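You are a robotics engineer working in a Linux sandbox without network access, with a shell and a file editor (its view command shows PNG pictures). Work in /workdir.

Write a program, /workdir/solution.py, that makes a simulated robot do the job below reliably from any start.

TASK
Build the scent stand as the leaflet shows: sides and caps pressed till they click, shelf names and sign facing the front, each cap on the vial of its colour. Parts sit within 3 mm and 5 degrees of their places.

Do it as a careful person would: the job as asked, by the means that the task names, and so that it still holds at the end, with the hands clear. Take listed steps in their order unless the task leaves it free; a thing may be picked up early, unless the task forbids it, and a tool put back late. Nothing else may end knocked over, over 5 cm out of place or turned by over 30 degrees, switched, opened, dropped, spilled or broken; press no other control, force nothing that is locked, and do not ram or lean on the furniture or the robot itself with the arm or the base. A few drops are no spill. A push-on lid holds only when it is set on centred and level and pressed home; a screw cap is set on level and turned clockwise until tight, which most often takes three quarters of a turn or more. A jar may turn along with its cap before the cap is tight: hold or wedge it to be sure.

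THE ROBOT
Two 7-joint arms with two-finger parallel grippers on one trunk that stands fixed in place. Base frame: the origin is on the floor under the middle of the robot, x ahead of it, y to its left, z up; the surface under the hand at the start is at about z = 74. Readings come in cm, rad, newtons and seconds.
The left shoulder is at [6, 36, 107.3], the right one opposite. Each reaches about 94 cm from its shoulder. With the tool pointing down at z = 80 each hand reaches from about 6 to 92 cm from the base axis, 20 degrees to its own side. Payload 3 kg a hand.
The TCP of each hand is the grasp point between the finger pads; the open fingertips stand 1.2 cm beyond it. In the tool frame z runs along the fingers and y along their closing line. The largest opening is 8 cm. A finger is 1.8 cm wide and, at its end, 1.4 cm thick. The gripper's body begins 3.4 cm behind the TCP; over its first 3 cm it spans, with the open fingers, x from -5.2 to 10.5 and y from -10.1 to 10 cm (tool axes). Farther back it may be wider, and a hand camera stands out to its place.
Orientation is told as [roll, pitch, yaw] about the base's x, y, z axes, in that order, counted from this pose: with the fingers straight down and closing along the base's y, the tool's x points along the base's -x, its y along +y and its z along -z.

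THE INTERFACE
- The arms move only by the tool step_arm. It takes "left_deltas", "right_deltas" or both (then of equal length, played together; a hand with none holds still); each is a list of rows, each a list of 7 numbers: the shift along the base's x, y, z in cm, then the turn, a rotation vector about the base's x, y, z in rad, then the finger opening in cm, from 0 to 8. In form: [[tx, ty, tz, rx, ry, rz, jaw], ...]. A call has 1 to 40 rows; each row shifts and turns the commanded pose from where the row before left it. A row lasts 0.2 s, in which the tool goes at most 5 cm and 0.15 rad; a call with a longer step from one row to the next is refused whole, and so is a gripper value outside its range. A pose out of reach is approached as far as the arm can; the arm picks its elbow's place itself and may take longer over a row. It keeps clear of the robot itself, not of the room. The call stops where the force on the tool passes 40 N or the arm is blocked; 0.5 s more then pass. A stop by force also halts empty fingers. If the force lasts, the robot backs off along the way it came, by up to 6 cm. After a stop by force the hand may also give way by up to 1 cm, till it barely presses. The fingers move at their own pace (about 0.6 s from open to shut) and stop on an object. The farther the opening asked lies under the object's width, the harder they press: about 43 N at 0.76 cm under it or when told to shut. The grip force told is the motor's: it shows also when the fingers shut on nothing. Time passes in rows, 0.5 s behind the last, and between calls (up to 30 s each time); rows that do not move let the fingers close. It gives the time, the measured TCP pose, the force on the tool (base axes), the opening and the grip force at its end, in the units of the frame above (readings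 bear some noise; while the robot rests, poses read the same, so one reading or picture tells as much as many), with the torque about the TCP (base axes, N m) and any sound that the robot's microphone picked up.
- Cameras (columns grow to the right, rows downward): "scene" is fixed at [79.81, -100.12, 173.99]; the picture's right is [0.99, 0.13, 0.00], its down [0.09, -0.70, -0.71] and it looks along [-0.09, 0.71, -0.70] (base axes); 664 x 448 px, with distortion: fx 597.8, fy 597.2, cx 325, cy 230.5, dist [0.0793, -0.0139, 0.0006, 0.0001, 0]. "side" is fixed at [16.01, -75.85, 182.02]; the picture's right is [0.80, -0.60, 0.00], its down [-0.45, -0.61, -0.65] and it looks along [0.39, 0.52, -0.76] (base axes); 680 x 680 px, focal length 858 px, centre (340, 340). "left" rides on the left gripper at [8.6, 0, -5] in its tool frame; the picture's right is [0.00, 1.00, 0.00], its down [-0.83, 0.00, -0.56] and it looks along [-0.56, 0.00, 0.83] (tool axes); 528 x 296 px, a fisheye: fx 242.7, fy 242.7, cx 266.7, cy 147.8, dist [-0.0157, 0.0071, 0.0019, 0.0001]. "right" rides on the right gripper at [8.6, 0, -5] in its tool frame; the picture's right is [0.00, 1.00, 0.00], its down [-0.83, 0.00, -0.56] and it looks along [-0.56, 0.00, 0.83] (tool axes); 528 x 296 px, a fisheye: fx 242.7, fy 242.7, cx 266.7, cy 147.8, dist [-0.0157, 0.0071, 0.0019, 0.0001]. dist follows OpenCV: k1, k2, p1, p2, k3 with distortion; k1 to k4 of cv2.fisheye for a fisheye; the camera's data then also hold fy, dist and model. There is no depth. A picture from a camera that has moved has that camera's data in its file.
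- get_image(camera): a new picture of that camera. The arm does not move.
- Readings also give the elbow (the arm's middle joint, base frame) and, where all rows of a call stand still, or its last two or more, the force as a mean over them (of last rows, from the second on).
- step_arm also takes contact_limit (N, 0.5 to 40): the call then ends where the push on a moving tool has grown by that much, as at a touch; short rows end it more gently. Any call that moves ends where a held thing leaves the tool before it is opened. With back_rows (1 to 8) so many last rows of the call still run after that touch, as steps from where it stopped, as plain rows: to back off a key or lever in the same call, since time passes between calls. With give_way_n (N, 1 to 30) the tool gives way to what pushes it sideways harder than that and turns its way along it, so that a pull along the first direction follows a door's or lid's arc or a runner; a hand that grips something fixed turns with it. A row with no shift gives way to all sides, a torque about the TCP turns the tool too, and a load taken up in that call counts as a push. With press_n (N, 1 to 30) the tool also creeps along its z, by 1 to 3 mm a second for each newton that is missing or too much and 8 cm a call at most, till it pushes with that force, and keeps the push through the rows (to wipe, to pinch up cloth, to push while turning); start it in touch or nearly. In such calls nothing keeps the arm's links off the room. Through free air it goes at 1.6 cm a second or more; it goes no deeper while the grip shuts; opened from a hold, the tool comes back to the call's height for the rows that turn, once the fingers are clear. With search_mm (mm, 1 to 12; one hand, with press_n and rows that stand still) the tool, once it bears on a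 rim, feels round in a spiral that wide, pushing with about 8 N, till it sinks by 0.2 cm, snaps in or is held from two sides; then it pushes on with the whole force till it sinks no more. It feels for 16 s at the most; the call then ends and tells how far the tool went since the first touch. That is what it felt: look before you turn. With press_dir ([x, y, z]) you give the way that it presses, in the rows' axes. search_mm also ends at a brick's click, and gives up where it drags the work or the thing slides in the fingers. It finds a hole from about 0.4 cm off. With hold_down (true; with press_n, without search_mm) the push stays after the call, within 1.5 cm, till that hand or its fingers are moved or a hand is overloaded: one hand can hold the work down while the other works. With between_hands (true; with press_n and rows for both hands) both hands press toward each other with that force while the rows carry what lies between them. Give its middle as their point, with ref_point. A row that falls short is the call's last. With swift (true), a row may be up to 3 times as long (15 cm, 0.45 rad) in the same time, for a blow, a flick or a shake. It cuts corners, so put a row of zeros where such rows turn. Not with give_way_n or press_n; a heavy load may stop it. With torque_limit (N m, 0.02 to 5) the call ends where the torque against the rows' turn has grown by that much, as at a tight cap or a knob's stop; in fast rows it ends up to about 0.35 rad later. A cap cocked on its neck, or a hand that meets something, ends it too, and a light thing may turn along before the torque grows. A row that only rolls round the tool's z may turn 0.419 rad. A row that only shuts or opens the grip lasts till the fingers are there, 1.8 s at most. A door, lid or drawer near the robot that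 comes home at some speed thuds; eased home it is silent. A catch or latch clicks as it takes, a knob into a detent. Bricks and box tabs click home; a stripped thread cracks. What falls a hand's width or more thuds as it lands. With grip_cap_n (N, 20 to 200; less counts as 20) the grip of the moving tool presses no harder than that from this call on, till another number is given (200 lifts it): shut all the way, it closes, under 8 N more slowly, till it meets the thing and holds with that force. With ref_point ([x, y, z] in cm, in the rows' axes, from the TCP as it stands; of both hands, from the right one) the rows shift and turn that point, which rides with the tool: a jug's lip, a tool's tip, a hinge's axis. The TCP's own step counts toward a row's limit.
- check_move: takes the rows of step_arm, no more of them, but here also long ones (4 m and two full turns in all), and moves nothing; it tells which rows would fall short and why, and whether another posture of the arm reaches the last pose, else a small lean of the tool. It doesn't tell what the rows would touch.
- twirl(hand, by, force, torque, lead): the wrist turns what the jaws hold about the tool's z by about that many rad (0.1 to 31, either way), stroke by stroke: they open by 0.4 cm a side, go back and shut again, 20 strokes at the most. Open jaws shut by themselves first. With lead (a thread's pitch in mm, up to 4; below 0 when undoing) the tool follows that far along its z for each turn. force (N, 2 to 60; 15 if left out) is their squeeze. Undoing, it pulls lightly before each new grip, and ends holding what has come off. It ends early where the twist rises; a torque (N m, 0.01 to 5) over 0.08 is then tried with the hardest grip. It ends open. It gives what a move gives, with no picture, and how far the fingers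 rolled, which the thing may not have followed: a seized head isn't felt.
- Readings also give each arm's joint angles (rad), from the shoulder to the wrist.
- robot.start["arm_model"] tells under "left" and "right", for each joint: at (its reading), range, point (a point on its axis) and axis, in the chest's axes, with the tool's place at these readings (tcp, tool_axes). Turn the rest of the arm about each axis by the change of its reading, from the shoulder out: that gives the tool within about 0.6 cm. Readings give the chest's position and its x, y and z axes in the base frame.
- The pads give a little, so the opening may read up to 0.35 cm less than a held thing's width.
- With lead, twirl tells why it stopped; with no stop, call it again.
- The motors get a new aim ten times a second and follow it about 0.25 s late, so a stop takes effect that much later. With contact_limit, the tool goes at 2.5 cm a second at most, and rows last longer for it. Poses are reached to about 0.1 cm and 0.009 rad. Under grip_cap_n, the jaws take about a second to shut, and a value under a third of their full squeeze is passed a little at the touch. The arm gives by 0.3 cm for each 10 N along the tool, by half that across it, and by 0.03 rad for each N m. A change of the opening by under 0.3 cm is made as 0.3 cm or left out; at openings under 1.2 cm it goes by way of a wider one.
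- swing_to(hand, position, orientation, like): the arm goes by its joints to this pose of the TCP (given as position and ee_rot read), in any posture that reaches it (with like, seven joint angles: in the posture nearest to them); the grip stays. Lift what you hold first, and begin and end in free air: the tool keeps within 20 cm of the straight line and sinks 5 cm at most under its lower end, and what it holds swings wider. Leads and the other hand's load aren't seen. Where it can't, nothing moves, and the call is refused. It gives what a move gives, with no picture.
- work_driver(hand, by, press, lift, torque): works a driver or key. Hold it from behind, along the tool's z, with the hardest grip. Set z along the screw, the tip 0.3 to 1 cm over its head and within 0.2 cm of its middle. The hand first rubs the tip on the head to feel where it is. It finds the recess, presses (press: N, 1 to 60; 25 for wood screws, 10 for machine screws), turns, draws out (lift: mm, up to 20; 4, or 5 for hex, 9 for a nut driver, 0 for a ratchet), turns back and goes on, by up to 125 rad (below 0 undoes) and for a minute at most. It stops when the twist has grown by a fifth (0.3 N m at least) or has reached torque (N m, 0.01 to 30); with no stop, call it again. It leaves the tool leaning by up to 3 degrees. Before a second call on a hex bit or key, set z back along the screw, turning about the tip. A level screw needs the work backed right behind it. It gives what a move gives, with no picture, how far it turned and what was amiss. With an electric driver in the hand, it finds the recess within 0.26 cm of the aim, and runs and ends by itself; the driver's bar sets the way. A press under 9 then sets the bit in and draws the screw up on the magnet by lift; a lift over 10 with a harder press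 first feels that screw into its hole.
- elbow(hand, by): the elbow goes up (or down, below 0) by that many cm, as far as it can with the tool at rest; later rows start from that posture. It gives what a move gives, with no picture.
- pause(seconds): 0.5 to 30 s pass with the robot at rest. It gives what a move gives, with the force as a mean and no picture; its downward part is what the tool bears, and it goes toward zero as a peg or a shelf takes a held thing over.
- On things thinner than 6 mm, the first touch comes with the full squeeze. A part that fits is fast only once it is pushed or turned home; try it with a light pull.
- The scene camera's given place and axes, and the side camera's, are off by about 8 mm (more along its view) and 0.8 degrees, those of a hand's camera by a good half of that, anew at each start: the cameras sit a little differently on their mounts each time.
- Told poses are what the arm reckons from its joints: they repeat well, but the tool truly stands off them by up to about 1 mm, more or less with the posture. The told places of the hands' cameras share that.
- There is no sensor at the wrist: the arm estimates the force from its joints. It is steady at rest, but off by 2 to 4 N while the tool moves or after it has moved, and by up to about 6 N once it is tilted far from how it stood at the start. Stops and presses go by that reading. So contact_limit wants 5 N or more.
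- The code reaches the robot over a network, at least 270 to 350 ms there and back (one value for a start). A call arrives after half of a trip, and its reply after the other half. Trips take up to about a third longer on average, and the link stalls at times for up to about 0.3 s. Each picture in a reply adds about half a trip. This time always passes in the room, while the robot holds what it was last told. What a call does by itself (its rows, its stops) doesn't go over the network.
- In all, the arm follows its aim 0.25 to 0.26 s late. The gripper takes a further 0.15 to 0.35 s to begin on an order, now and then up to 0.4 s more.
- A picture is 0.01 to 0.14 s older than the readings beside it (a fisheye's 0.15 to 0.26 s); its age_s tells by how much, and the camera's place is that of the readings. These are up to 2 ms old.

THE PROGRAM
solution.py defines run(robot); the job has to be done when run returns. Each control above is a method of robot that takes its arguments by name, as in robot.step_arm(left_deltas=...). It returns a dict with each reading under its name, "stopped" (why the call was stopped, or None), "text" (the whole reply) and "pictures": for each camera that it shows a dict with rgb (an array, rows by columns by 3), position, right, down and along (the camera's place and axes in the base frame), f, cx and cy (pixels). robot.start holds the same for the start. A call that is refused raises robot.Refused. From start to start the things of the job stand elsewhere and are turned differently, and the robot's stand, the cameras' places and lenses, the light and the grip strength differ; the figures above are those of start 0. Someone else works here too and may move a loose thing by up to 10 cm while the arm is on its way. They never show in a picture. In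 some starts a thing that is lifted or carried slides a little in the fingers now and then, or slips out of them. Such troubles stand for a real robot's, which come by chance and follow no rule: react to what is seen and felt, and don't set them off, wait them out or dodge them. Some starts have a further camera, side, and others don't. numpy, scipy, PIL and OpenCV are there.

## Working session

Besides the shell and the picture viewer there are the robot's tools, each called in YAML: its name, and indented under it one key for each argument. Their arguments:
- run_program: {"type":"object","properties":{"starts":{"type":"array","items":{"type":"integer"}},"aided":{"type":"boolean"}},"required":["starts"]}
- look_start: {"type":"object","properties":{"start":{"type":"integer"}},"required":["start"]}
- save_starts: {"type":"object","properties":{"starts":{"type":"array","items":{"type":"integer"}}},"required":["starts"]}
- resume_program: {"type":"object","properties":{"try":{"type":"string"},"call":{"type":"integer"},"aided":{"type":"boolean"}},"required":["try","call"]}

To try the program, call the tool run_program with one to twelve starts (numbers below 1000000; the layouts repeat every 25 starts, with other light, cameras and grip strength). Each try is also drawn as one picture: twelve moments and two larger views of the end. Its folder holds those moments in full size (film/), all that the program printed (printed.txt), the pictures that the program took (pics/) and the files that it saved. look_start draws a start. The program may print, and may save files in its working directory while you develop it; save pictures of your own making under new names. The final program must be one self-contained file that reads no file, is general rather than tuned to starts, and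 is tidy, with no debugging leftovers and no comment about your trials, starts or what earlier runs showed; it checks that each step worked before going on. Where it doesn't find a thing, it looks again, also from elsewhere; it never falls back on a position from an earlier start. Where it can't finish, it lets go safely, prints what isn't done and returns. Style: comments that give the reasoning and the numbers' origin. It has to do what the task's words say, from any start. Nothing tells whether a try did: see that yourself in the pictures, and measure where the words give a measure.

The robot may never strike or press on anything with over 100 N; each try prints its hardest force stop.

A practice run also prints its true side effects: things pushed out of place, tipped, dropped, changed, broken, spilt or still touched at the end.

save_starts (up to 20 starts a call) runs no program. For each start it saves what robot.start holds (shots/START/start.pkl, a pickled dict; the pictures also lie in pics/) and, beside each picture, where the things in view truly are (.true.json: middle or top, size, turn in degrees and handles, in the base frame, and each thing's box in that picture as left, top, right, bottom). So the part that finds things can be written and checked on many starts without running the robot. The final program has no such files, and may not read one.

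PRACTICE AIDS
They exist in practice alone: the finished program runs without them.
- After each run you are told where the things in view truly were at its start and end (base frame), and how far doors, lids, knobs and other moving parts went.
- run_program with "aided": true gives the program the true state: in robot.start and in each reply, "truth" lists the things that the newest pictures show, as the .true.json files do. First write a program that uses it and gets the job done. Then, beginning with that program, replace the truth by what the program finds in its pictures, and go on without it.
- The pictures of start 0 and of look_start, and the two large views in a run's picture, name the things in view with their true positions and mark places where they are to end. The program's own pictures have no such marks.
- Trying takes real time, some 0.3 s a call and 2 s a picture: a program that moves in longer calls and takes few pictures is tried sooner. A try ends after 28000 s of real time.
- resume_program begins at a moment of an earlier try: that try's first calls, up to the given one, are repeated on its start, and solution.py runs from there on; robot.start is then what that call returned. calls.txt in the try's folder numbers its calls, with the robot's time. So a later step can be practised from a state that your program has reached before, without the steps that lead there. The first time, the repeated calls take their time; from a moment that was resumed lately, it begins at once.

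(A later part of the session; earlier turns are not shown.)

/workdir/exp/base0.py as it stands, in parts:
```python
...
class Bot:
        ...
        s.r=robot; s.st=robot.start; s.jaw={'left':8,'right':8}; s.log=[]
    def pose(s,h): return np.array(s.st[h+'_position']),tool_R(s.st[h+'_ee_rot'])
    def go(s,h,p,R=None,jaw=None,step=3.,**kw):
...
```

View /workdir/v/a.png

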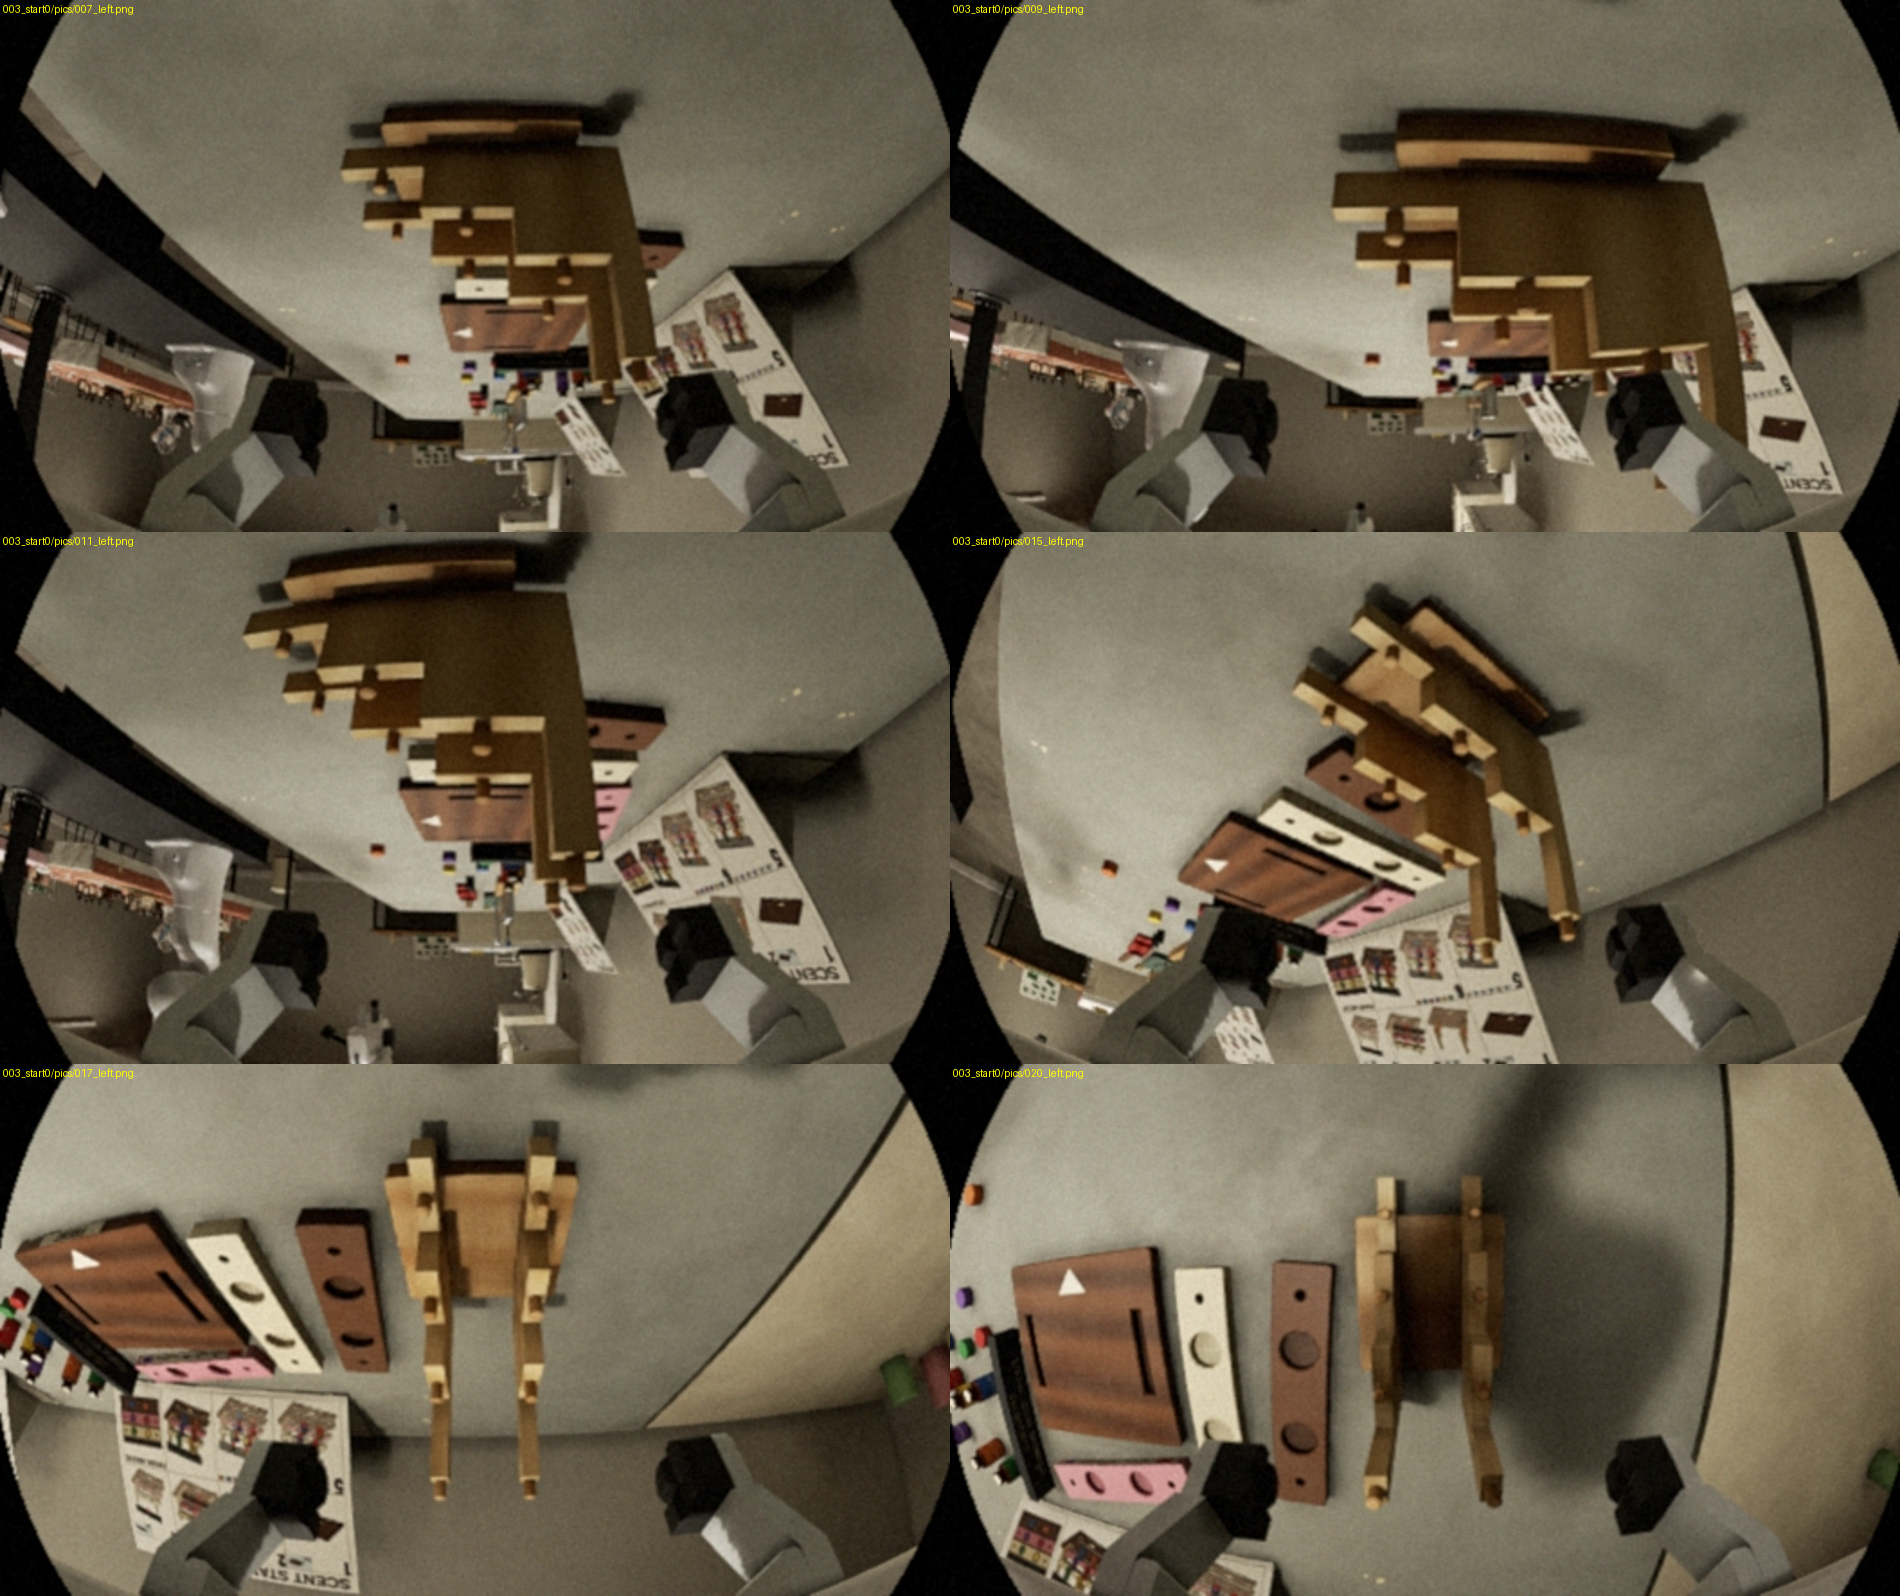

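View /workdir/v/b.png

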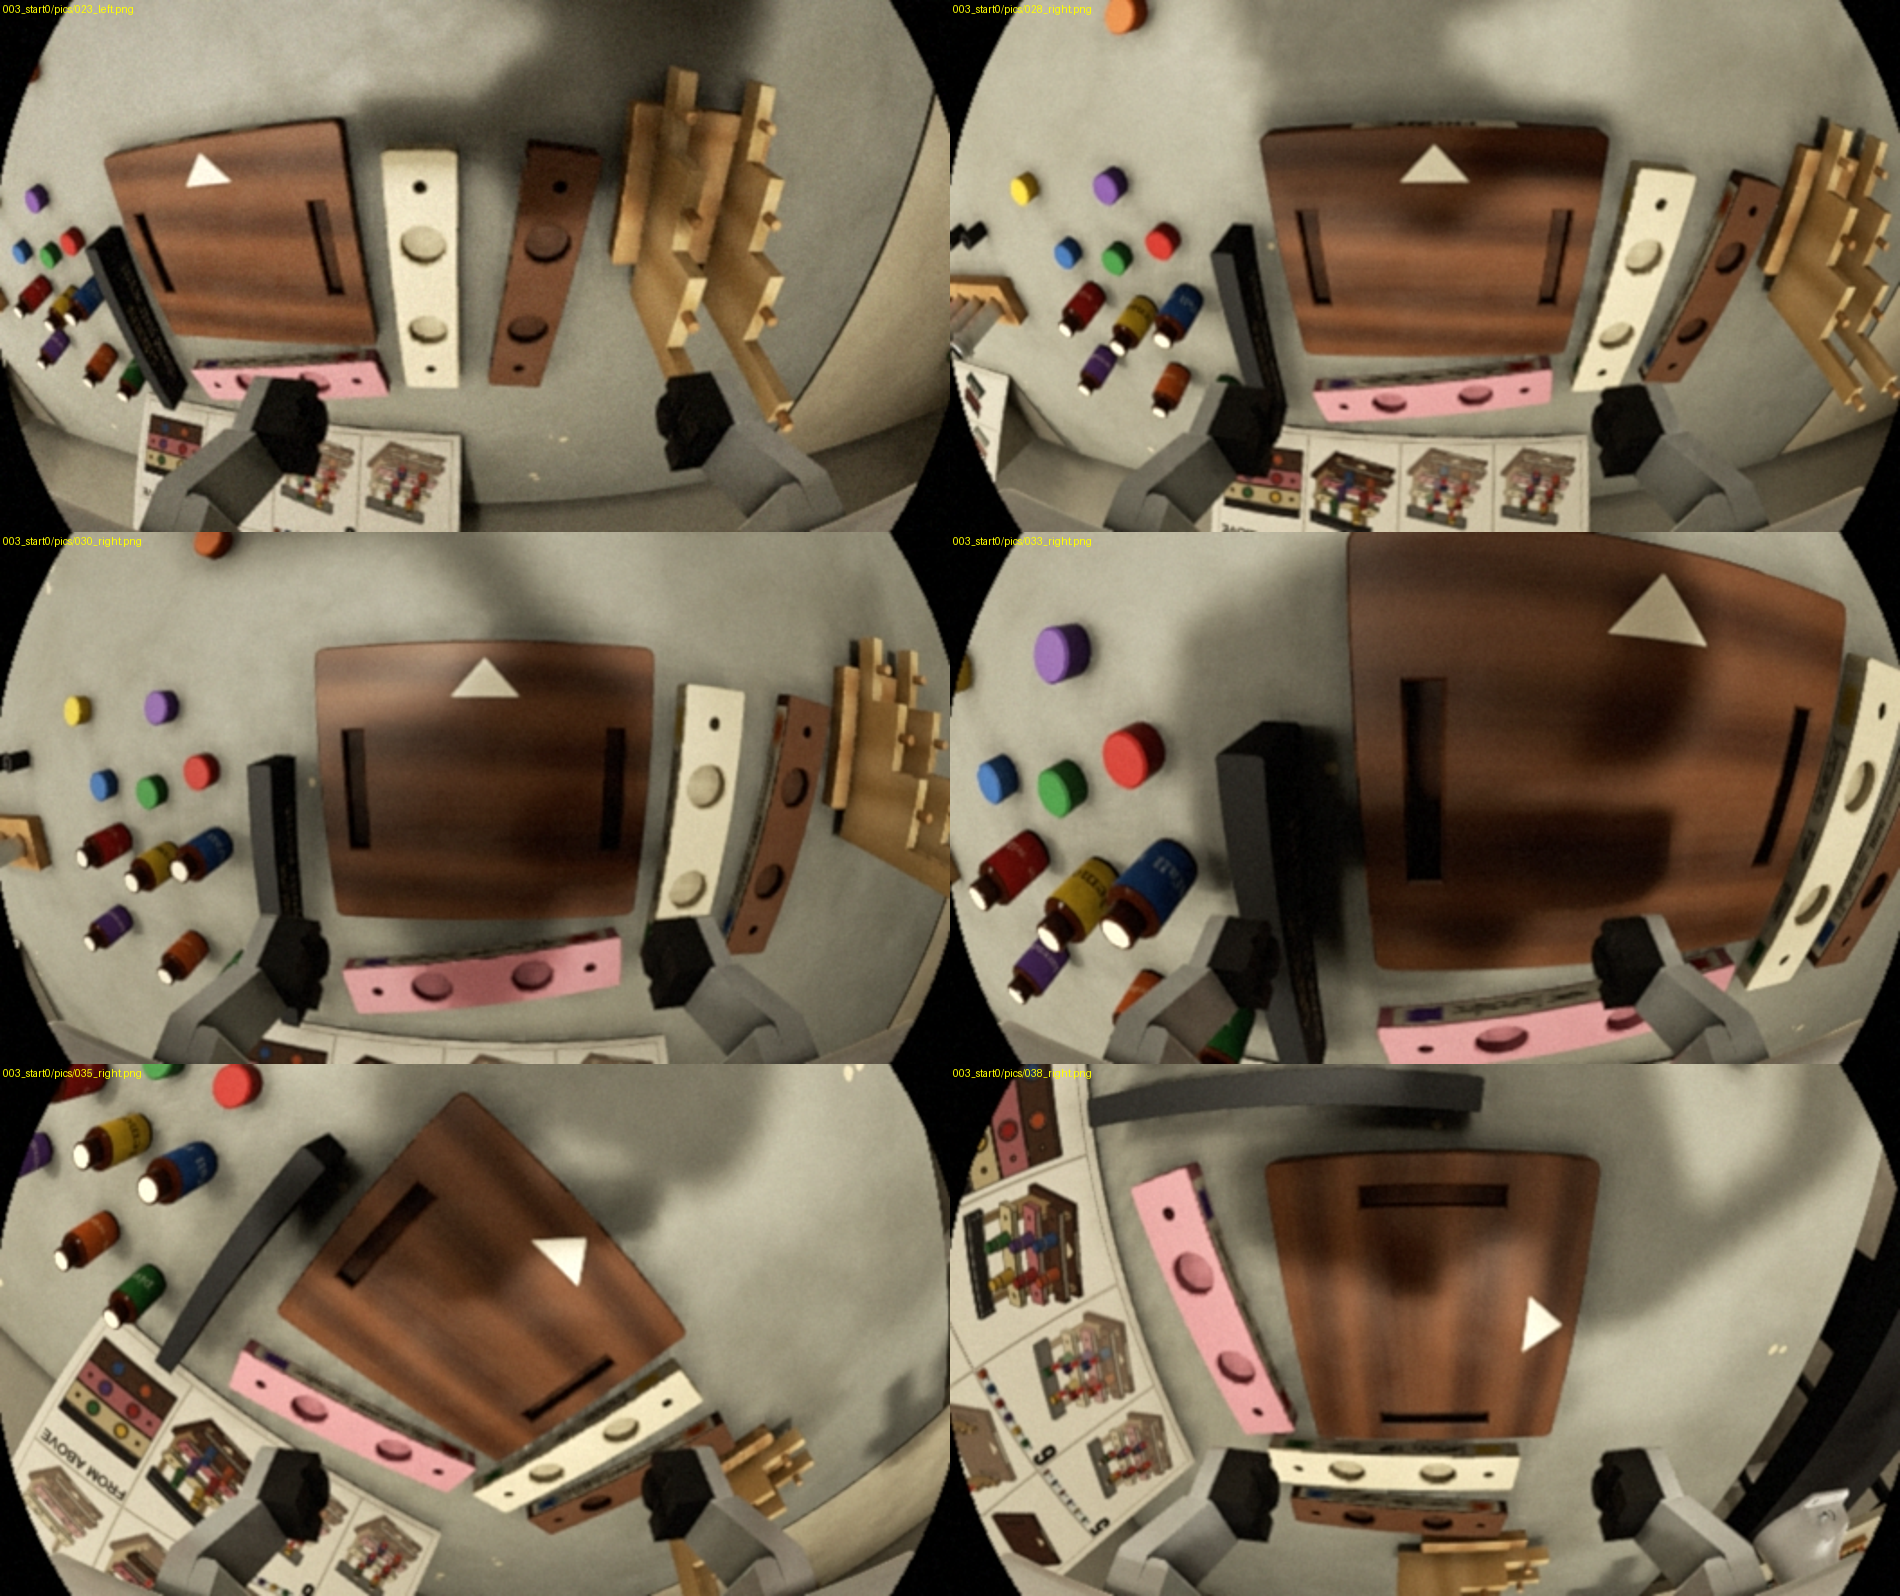

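View /workdir/v/c.png

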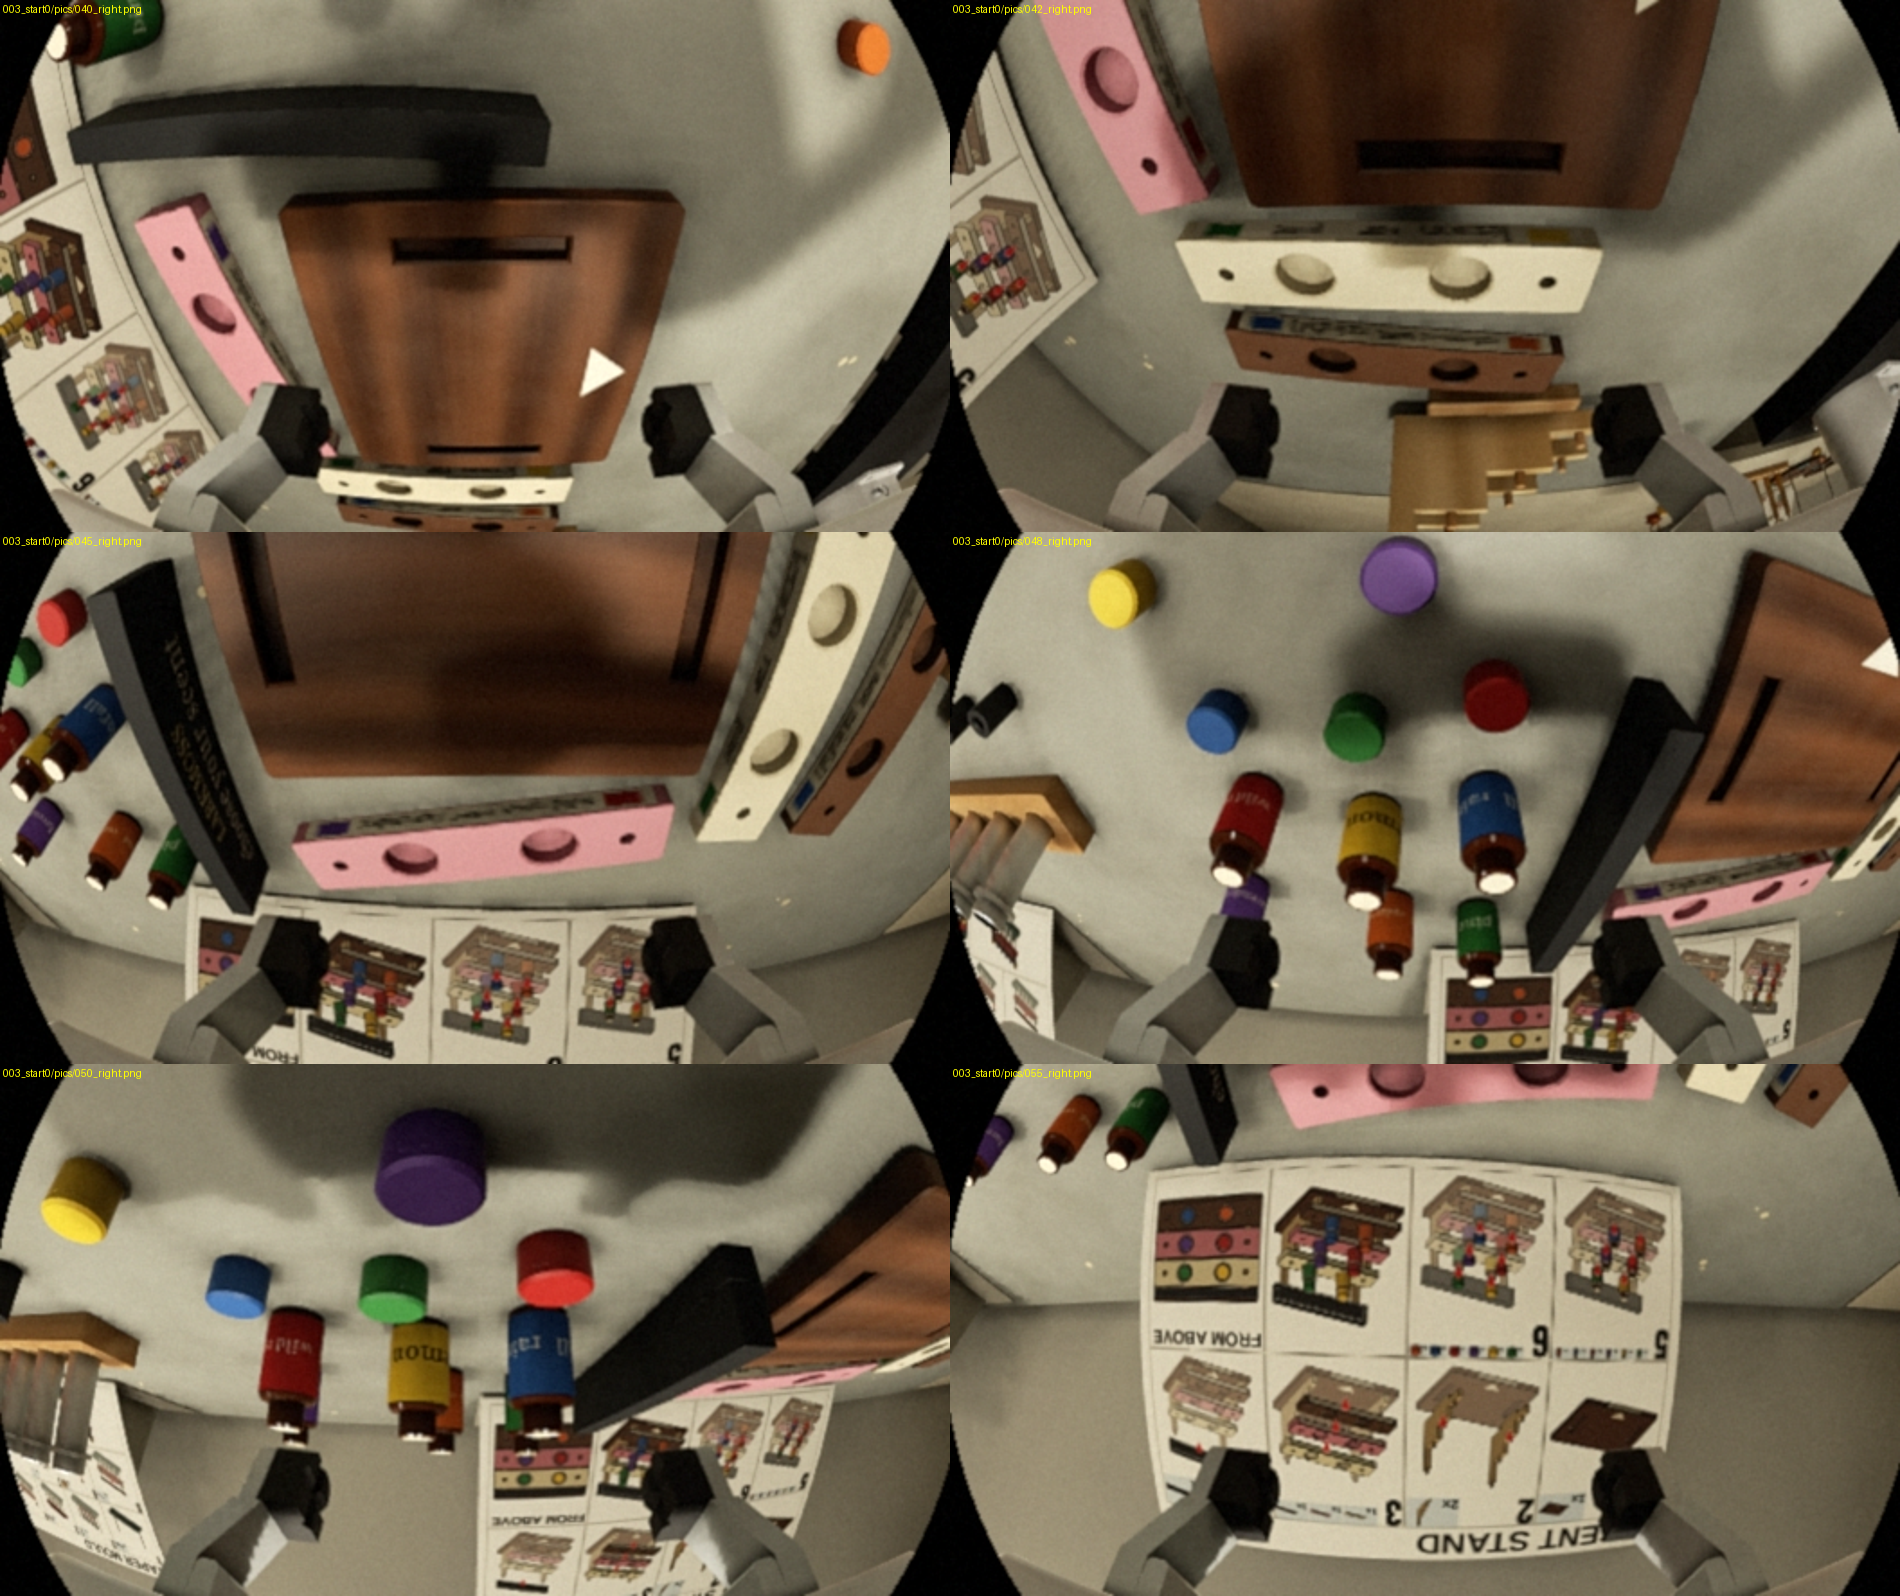

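```bash
cd /workdir; cat > exp/geo.py <<'E'
"""scratch: parametric edge fit to measure the parts"""
import numpy as np, cv2, json, glob
from scipy.spatial.transform import Rotation as Rot
from scipy.optimize import least_squares
from scipy.ndimage import map_coordinates
def load(f):
    d=json.load(open(f[:-4]+'.json')); d['rgb']=cv2.imread(f)[:,:,::-1].copy(); d['name']=f.split('_')[-1][:-4]; d['file']=f
    for k in('position','right','down','along'): d[k]=np.array(d[k])
    R=np.c_[d['right'],d['down'],d['along']]; u,_,vt=np.linalg.svd(R); d['R']=u@vt
    return d
def cam(v,corr):
    c=corr.get(v['name'],np.zeros(6))
    return v['position']+v['R']@c[:3], v['R']@Rot.from_rotvec(c[3:6]).as_matrix()
def proj(v,corr,P):
    c,R=cam(v,corr); q=(np.atleast_2d(P)-c)@R
    r=np.hypot(q[:,0],q[:,1])+1e-12; th=np.arctan2(r,q[:,2]); k=v['dist']
    td=th*(1+th**2*(k[0]+th**2*(k[1]+th**2*(k[2]+th**2*k[3]))))
    e=corr.get(v['name']+'_i',np.zeros(3))
    return np.c_[v['f']*(1+e[2])*td*q[:,0]/r+v['cx']+e[0], v['fy']*(1+e[2])*td*q[:,1]/r+v['cy']+e[1]]
def ray(v,corr,uv):
    uv=np.atleast_2d(uv).astype(float); x=(uv[:,0]-v['cx'])/v['f']; y=(uv[:,1]-v['cy'])/v['fy']; td=np.hypot(x,y)+1e-12; th=td.copy(); k=v['dist']
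    for _ in range(8): th=td/(1+th**2*(k[0]+th**2*(k[1]+th**2*(k[2]+th**2*k[3]))))
    c,R=cam(v,corr)
    return c,np.c_[np.sin(th)*x/td,np.sin(th)*y/td,np.cos(th)]@R.T
def rect(v,corr,o,ex,ey,w,h,res):
    xs=np.arange(-w/2,w/2,res); ys=np.arange(-h/2,h/2,res); X,Y=np.meshgrid(xs,ys)
    P=np.array(o)+X.reshape(-1,1)*np.array(ex)+Y.reshape(-1,1)*np.array(ey)
    uv=proj(v,corr,P).reshape(*X.shape,2).astype(np.float32)
    im=cv2.remap(v['rgb'],uv[...,0],uv[...,1],cv2.INTER_CUBIC)
    return im
def grid(im,w,h,res,step=1):
    im=im.copy()
    for x in np.arange(-int(w/2),int(w/2)+.1,step):
        u=int(round((x+w/2)/res)); cv2.line(im,(u,0),(u,12),(0,255,255),1); cv2.putText(im,'%g'%x,(u+2,24),0,.4,(0,255,255))
        for y in np.arange(-int(h/2),int(h/2)+.1,step): cv2.circle(im,(u,int(round((y+h/2)/res))),1,(0,255,255),-1)
    for y in np.arange(-int(h/2),int(h/2)+.1,step): cv2.putText(im,'%g'%y,(2,int((y+h/2)/res)),0,.4,(0,255,255))
    return im
def save(f,im): cv2.imwrite(f,np.ascontiguousarray(im[:,:,::-1]))
E
python3 -c "
from exp.geo import *
P='runs/003_start0/pics/'
a=grid(rect(load(P+'030_right.png'),{},[69,-7.9,75.8],[0,-1,0],[-1,0,0],26,22,.028),26,22,.028)
b=grid(rect(load(P+'007_left.png'),{},[64.4,30.5,82.5],[1,0,0],[0,0,-1],26,22,.028),26,22,.028)
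c=grid(rect(load(P+'023_left.png'),{},[72.7,7.6,75.8],[1,-.017,0],[-.017,-1,0],26,8,.028),26,8,.028)
d=grid(rect(load(P+'050_right.png'),{},[75.3,-35.4,77],[0,-1,0],[0,0,-1],26,8,.028),26,8,.028)
save('v/a.png',np.vstack([np.hstack([a,b]),np.hstack([c,d])]))
"
```

```text
(no output)
```

View /workdir/v/a.png

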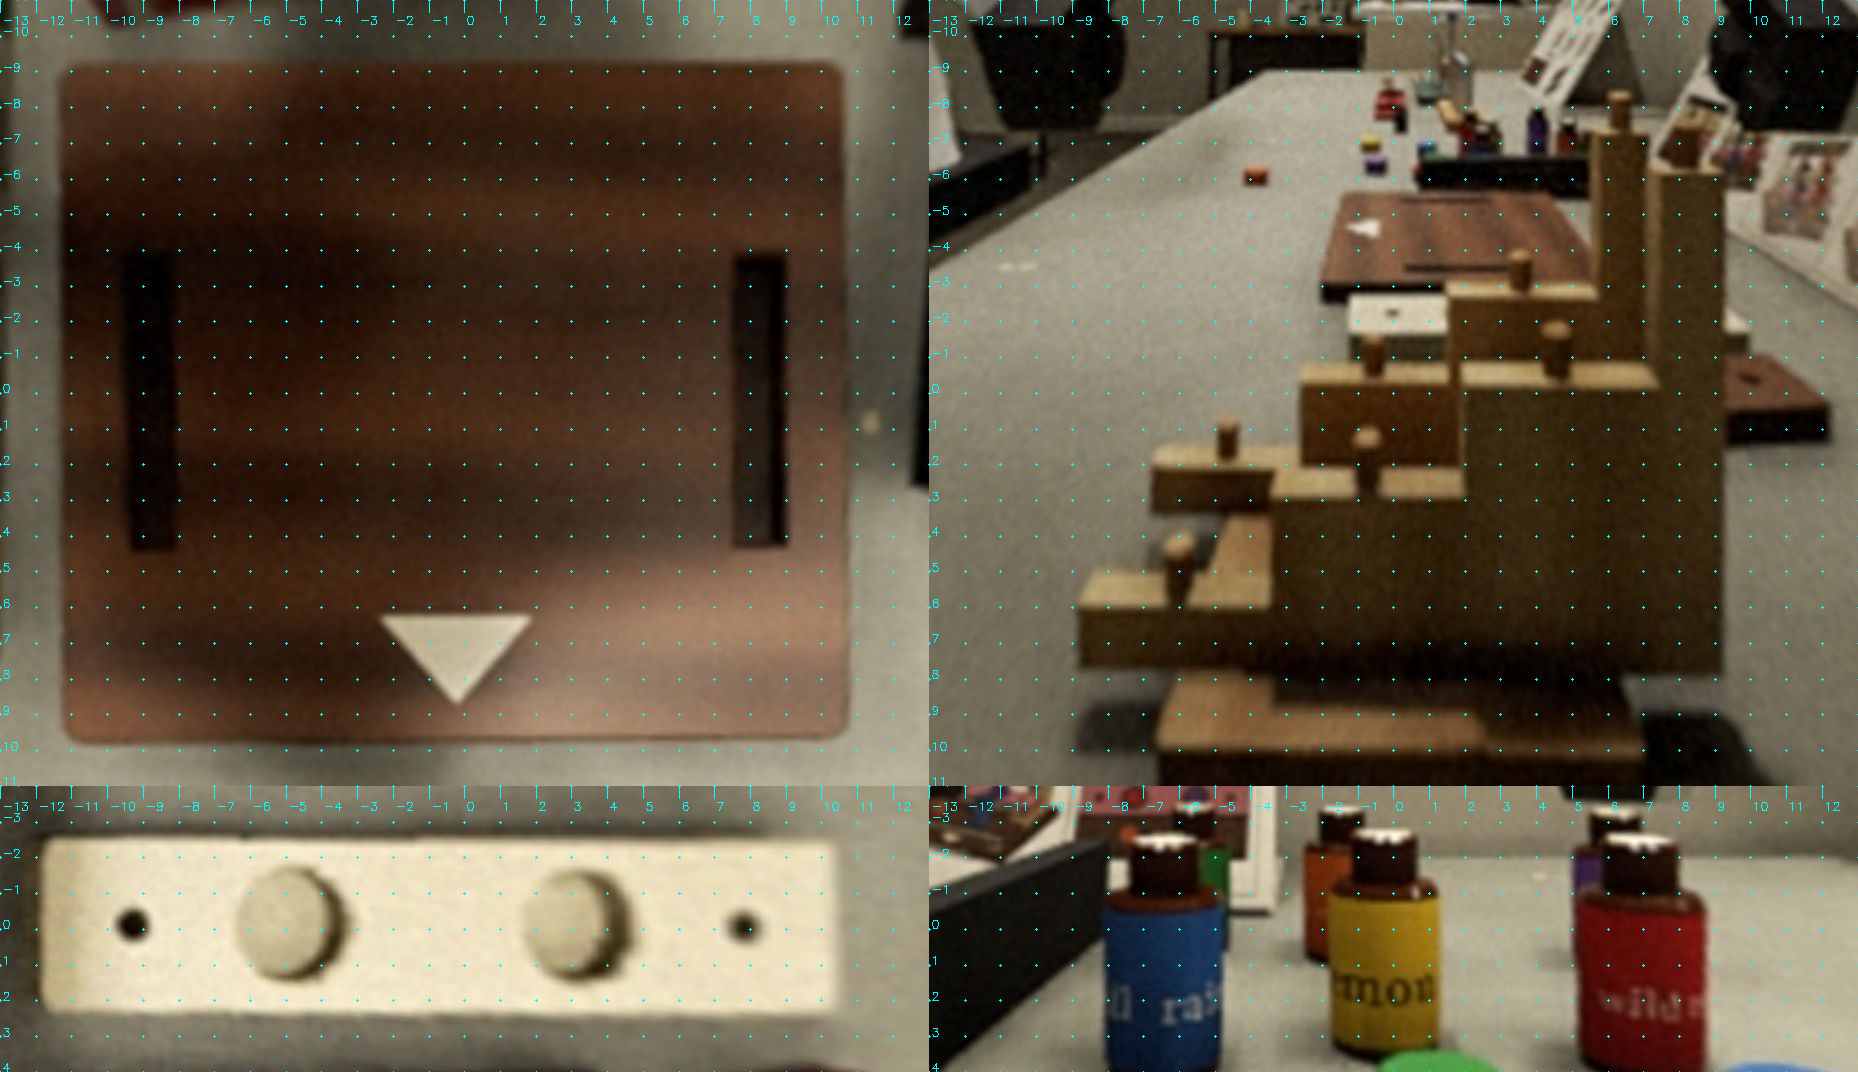

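```bash
cd /workdir; cat > exp/dims.py <<'E'
import sys; sys.path.insert(0,'/workdir')
from exp.geo import *
from scipy.spatial import cKDTree
D=dict(bw=11,bd=9.5,sx=8.5,sw=.7,sy0=-4.1,sy1=4.1,tb=-6.1,ta=-8.5,tw=2.1, hw=11,hd=2.4,hx=8.5,hr=.45,px=4,pr=1.6,
 t=.6,y0=-8.7,y1=-3.5,y2=1.7,y3=6.9,y4=8.7,z1=1.6,z2=4.6,z3=7.6,z4=13.6,g1=-6.1,g2=-.9,g3=4.3,g4=7.8,gr=.35,gh=1.0,
 cr=1.35,ch=1.8,vr=1.5,vl0=.3,vl1=4.1,nr=.9,wr=.8,vh=5.9,nw=11,nd=.9,nh=4.2)
class S:
    def __init__(s,eye): s.P=[];s.T=[];s.I=[];s.B=[];s.eye=eye
    def seg(s,a,b,n):
        a,b=np.array(a,float),np.array(b,float); L=np.linalg.norm(b-a); m=min(.3,L*.3)/L
        s.add(a+np.linspace(m,1-m,n)[:,None]*(b-a),np.tile((b-a)/L,(n,1)))
    def add(s,P,T): s.P.append(P);s.T.append(T);s.I.append(np.full(len(P),len(s.I)))
    def loop(s,pts,ns):
        for i in range(len(pts)): s.seg(pts[i],pts[(i+1)%len(pts)],ns[i%len(ns)])
    def rect(s,x0,x1,y0,y1,z,ns): s.loop([(x0,y0,z),(x1,y0,z),(x1,y1,z),(x0,y1,z)],ns)
    def circ(s,x,y,z,r,n=20):
        a=np.arange(n)*2*np.pi/n; s.add(np.c_[x+r*np.cos(a),y+r*np.sin(a),np.full(n,z)],np.c_[-np.sin(a),np.cos(a),0*a])
    def tube(s,x,y,r,z0,z1,n):
        d=s.eye[:2]-[x,y]; a0=np.arctan2(d[1],d[0]); da=np.arccos(min(1,r/np.linalg.norm(d)))
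        for a in(a0+da,a0-da): s.seg((x+r*np.cos(a),y+r*np.sin(a),z0),(x+r*np.cos(a),y+r*np.sin(a),z1),n)
    def box(s,*b): s.B.append(b)
def shape(kind,d,eye):
    s=S(eye); g=type('o',(),d)
    if kind=='board':
        s.rect(-g.bw,g.bw,-g.bd,g.bd,1.8,[25]); s.rect(-g.bw,g.bw,-g.bd,g.bd,0,[10]); s.box(-g.bw,g.bw,-g.bd,g.bd,0,1.8)
        for k in(-1,1): s.rect(k*g.sx-g.sw,k*g.sx+g.sw,g.sy0,g.sy1,1.8,[3,14])
        s.loop([(-g.tw,g.tb,1.8),(g.tw,g.tb,1.8),(0,g.ta,1.8)],[8])
    if kind=='shelf':
        s.rect(-g.hw,g.hw,-g.hd,g.hd,1.8,[25,7]); s.rect(-g.hw,g.hw,-g.hd,g.hd,0,[10,3]); s.box(-g.hw,g.hw,-g.hd,g.hd,0,1.8)
        for k in(-1,1): s.circ(k*g.hx,0,1.8,g.hr,12); s.circ(k*g.px,0,1.8,g.pr)
    if kind=='sign':
        s.rect(-g.nw,g.nw,-g.nd,g.nd,g.nh,[25,4]); s.rect(-g.nw,g.nw,-g.nd,g.nd,0,[10,3]); s.box(-g.nw,g.nw,-g.nd,g.nd,0,g.nh)
    if kind=='side':
        ys=[g.y0,g.y1,g.y2,g.y3,g.y4]; zs=[g.z1,g.z2,g.z3,g.z4]; pr=[(ys[0],0)]
        for i in range(4):
            pr+=[(ys[i],zs[i]),(ys[i+1],zs[i])]; s.box(-g.t,g.t,ys[i],g.y4,0,zs[i])
            y=[g.g1,g.g2,g.g3,g.g4][i]; s.circ(0,y,zs[i]+g.gh,g.gr,10); s.tube(0,y,g.gr,zs[i],zs[i]+g.gh,3); s.box(-g.gr*.7,g.gr*.7,y-g.gr*.7,y+g.gr*.7,zs[i],zs[i]+g.gh)
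        pr+=[(ys[4],0)]
        for k in(-1,1): s.loop([(k*g.t,y,z) for y,z in pr],[3,10,6,10,6,10,12,3,20,20])
        for y,z in pr: s.seg((-g.t,y,z),(g.t,y,z),3)
    if kind=='cap':
        s.circ(0,0,g.ch,g.cr); s.tube(0,0,g.cr,0,g.ch,4); s.box(-.95,.95,-.95,.95,0,g.ch)
    if kind=='vial':
        s.circ(0,0,g.vh,g.wr); s.tube(0,0,g.vr,g.vl0,g.vl1,8); s.tube(0,0,g.nr,4.8,5.8,3); s.circ(0,0,g.vl1,g.vr); s.box(-1.05,1.05,-1.05,1.05,0,4.5); s.box(-.6,.6,-.6,.6,0,g.vh)
    return np.vstack(s.P),np.vstack(s.T),np.hstack(s.I),s.B
def Rz(a): return Rot.from_euler('z',a).as_matrix()
def match(v,corr,objs,d,rad):
    c,_=cam(v,corr); out=[]; allb=[]; sh=[]
    for kind,p,z in objs:
        R=Rz(p[2]); o=np.array([p[0],p[1],z]); P,T,I,B=shape(kind,d,(c-o)@R); sh.append((P@R.T+o,T@R.T,I)); allb+=[(R,o,b) for b in B]
    P=np.vstack([s[0] for s in sh]); T=np.vstack([s[1] for s in sh]); I=np.hstack([s[2]+1000*i for i,s in enumerate(sh)]); J=np.hstack([np.arange(len(s[0])) for s in sh])
    ok=np.ones(len(P),bool)
    for R,o,b in allb:
        e=(c-o)@R; dd=(P-c)@R+1e-12; lo=np.array(b[0::2])+.03; hi=np.array(b[1::2])-.03
        t1=(lo-e)/dd; t2=(hi-e)/dd; ok&=~(np.minimum(t1,t2).max(1)<np.minimum(np.maximum(t1,t2).min(1),1))
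    uv=proj(v,corr,P); t=proj(v,corr,P+.01*T)-uv; t/=np.linalg.norm(t,axis=1)[:,None]+1e-12; n=np.c_[-t[:,1],t[:,0]]
    ok&=(uv[:,1]>6)&(uv[:,1]<288)&(np.hypot(uv[:,0]-264,uv[:,1]-148)<245)&~((uv[:,1]>200)&(np.abs(uv[:,0]-267)>75))&(np.linalg.norm(P-c,axis=1)<38)
    idx=np.where(ok)[0]
    if not len(idx): return None
    keep=np.ones(len(idx),bool)
    for a,b in cKDTree(uv[idx]).query_pairs(7):
        i,j=idx[a],idx[b]
        if I[i]!=I[j] and abs(n[i]@n[j])>.8 and abs((uv[i]-uv[j])@n[i])<3: keep[a]=keep[b]=False
    idx=idx[keep]
    s=np.arange(-rad-1,rad+1.01,.5); im=v.setdefault('f32',cv2.GaussianBlur(v['rgb'].astype(np.float32),(0,0),.5))
    if LIN: im=v.setdefault('lin',(im/255)**2.2*255)
    pr=0
    for k in(-1,0,1):
        q=(uv[idx,None]+n[idx,None]*s[None,:,None]+k*t[idx,None]).astype(np.float32); pr=pr+cv2.remap(im,q[...,0],q[...,1],cv2.INTER_CUBIC)/3
    g=np.linalg.norm(pr[:,4:]-pr[:,:-4],axis=2)/2; s=s[2:-2]
    k=np.argmax((g*np.exp(-.5*(s/(rad*.7))**2))[:,1:-1],1)+1; r=np.arange(len(k))
    for _ in range(2): k=np.clip(k+(g[r,np.minimum(k+1,len(s)-1)]>g[r,k])-(g[r,k-1]>g[r,k]).astype(int),1,len(s)-2)
    a,b,cc=g[r,k-1],g[r,k],g[r,k+1]; good=(b>=a)&(b>=cc)&(b>(4 if not LIN else 2)); off=s[k]+.25*(a-cc)/(a-2*b+cc-1e-6)
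    idx=idx[good]; return I[idx]//1000,J[idx],n[idx],uv[idx]+n[idx]*off[good,None],np.minimum(1,b[good]/(15 if not LIN else 8)),I[idx]
LIN=len(sys.argv)>1
V=[load(f) for f in sorted(glob.glob('runs/003_start0/pics/*_[lr]*.png')) if '055' not in f]
r=np.radians
objs=[('board',[69,-7.9,r(-90)],74),('shelf',[72.7,15.9,r(-6)],74),('shelf',[84.4,-8.1,r(-81)],74),('shelf',[72.7,7.6,r(-1)],74),('sign',[77.7,-23.2,r(175)],74),
('side',[64.4,29.9,r(-90)],75.8),('side',[64.4,23.9,r(-90)],75.8),('cap',[49.9,-28.2,0],74),('cap',[68.6,-42.3,0],74),('cap',[67.7,-29.6,0],74)]+[('vial',[x,y,0],74) for x,y in[(84.2,-35.1),(73.8,-29.5),(73.8,-41.8),(82.8,-45.2),(75.3,-35.4),(85.4,-29.1)]]
true=np.array([o[1] for o in objs]); keys=list(D); d0=np.array([D[k] for k in keys],float)
x=np.r_[np.zeros(18),true.ravel(),d0]; no=len(objs)
def unpack(x): return {'left':x[:6],'right':x[6:12],'left_i':x[12:15],'right_i':x[15:18]},[(o[0],x[18+3*i:21+3*i],o[2]) for i,o in enumerate(objs)],dict(zip(keys,x[18+3*no:]))
x0=x.copy()
for it,rad in enumerate([9,7,5,4,3,3,2.5,2.5]):
    corr,ob,d=unpack(x); M=[match(v,corr,ob,d,rad) for v in V]
    sig=np.r_[[.5]*3,[.01]*3,[.5]*3,[.01]*3,[1e-3,1e-3,1e-5]*2,np.tile([.05,.05,.01],no) if it<3 else np.tile([1,1,.02],no),np.full(len(keys),.001 if it<4 else .3)]
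    def res(x,raw=False):
        corr,ob,d=unpack(x); out=[]; cache={}
        for v,m in zip(V,M):
            c,_=cam(v,corr); P=np.zeros((len(m[0]),3))
            for i in np.unique(m[0]):
                kind,p,z=ob[i]; R=Rz(p[2]); o=np.array([p[0],p[1],z]); k=m[0]==i
                if kind in('board','shelf','sign'):
                    if kind not in cache: cache[kind]=shape(kind,d,c)[0]
                    Q=cache[kind]
                else: Q=shape(kind,d,(c-o)@R)[0]
                P[k]=Q[m[1][k]]@R.T+o
            out.append(((proj(v,corr,P)-m[3])*m[2]).sum(1))
        return out if raw else np.hstack(out)
    w0=np.hstack([m[4] for m in M]); r0=res(x); act=[j for j in range(len(x)) if sig[j]>.002]
    Jm=np.zeros((len(r0),len(x)))
    for j in act: e=np.zeros(len(x)); e[j]=1e-4; Jm[:,j]=(res(x+e)-r0)/1e-4
    dx=np.zeros(len(x))
    for k in range(10):
        rr=r0+Jm@dx; w=w0/(1+(rr/(rad/5))**2)**1.5
        dx=-np.linalg.solve(Jm.T@(Jm*w[:,None])+np.diag(1/sig**2),Jm.T@(w*r0)+(x-x0)/sig**2)
    x=x+dx; print(it,len(r0),np.median(np.abs(rr)).round(3),x[:12].round(3))
corr,ob,d=unpack(x); print({k:round(float(v),3) for k,v in d.items()}); print((x[18:18+3*no].reshape(-1,3)-true).round(2).tolist())
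print([round(float(np.median(np.abs(a))),2) for a in res(x,True)])
import pickle; pickle.dump((corr,ob,d),open('exp/fit0.pkl','wb'))
E
time python3 exp/dims.py; python3 exp/dims.py lin | tail -4
```

```text
0 7218 0.721 [-0.359 -0.052  0.59  -0.023  0.008  0.007 -0.123  0.21   0.093 -0.004
 -0.004  0.003]
1 7363 0.497 [-0.331  0.296  0.668 -0.013  0.006  0.01  -0.108  0.214  0.1   -0.004
 -0.005  0.002]
2 7340 0.459 [-0.326  0.33   0.669 -0.011  0.006  0.011 -0.105  0.211  0.099 -0.004
 -0.005  0.002]
3 7326 0.435 [-0.323  0.334  0.668 -0.011  0.006  0.011 -0.098  0.21   0.105 -0.004
 -0.005  0.002]
4 7284 0.325 [-0.324  0.489  0.634 -0.008  0.007  0.012 -0.079  0.221  0.122 -0.004
 -0.005  0.002]
5 7380 0.325 [-0.338  0.498  0.636 -0.008  0.007  0.012 -0.08   0.219  0.128 -0.004
 -0.005  0.002]
6 7360 0.315 [-0.332  0.488  0.63  -0.008  0.007  0.012 -0.078  0.217  0.129 -0.004
 -0.005  0.002]
7 7358 0.312 [-0.323  0.499  0.625 -0.008  0.006  0.012 -0.078  0.216  0.131 -0.004
 -0.005  0.002]
{'bw': 10.929, 'bd': 9.431, 'sx': 8.529, 'sw': 0.674, 'sy0': -4.097, 'sy1': 4.151, 'tb': -5.92, 'ta': -8.413, 'tw': 2.172, 'hw': 10.966, 'hd': 2.41, 'hx': 8.488, 'hr': 0.406, 'px': 3.994, 'pr': 1.591, 't': 0.611, 'y0': -8.701, 'y1': -3.44, 'y2': 1.677, 'y3': 6.929, 'y4': 8.677, 'z1': 1.697, 'z2': 4.722, 'z3': 7.745, 'z4': 13.416, 'g1': -6.12, 'g2': -0.9, 'g3': 4.302, 'g4': 7.782, 'gr': 0.382, 'gh': 1.222, 'cr': 1.311, 'ch': 1.677, 'vr': 1.494, 'vl0': 0.3, 'vl1': 4.327, 'nr': 0.881, 'wr': 0.743, 'vh': 5.902, 'nw': 10.941, 'nd': 0.885, 'nh': 4.203}
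[[0.05, -0.04, 0.0], [0.01, 0.07, -0.0], [0.03, 0.02, -0.01], [0.03, 0.02, -0.01], [0.0, 0.04, 0.0], [0.03, -0.02, 0.0], [0.05, -0.02, 0.0], [0.08, 0.02, 0.0], [-0.03, 0.14, -0.0], [-0.02, 0.07, -0.0], [-0.01, 0.13, -0.0], [0.05, 0.11, 0.0], [-0.01, 0.16, -0.0], [-0.21, 0.14, -0.0], [0.02, 0.12, -0.0], [-0.01, 0.08, 0.0]]
[0.3, 0.31, 0.24, 0.25, 0.39, 0.24, 0.29, 0.38, 0.29, 0.29, 0.52, 0.33, 0.24, 0.31, 0.3, 0.49, 0.24, 0.32, 0.37, 0.26]
 -0.004  0.002]
{'bw': 10.951, 'bd': 9.441, 'sx': 8.494, 'sw': 0.777, 'sy0': -4.166, 'sy1': 4.188, 'tb': -5.977, 'ta': -8.401, 'tw': 2.129, 'hw': 10.949, 'hd': 2.373, 'hx': 8.494, 'hr': 0.477, 'px': 4.002, 'pr': 1.645, 't': 0.581, 'y0': -8.693, 'y1': -3.459, 'y2': 1.668, 'y3': 6.907, 'y4': 8.72, 'z1': 1.707, 'z2': 4.722, 'z3': 7.751, 'z4': 13.412, 'g1': -6.104, 'g2': -0.898, 'g3': 4.297, 'g4': 7.77, 'gr': 0.368, 'gh': 1.227, 'cr': 1.329, 'ch': 1.713, 'vr': 1.543, 'vl0': 0.3, 'vl1': 4.296, 'nr': 0.942, 'wr': 0.697, 'vh': 5.92, 'nw': 10.952, 'nd': 0.894, 'nh': 4.24}
[[0.06, -0.02, 0.01], [0.02, 0.12, -0.0], [0.03, 0.02, -0.01], [0.03, 0.04, -0.01], [0.0, 0.03, 0.0], [0.04, 0.0, 0.0], [0.05, 0.0, 0.0], [-0.07, 0.06, 0.0], [-0.03, 0.14, -0.0], [-0.01, 0.06, 0.0], [0.0, 0.14, -0.0], [0.06, 0.12, -0.0], [-0.0, 0.16, -0.0], [-0.19, 0.16, -0.0], [0.03, 0.11, -0.0], [0.01, 0.09, 0.0]]
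[0.24, 0.26, 0.2, 0.26, 0.43, 0.23, 0.28, 0.49, 0.25, 0.22, 0.53, 0.32, 0.22, 0.31, 0.32, 0.44, 0.19, 0.28, 0.34, 0.19]
real	0m20.415s
user	0m21.517s
sys	0m0.115s
```

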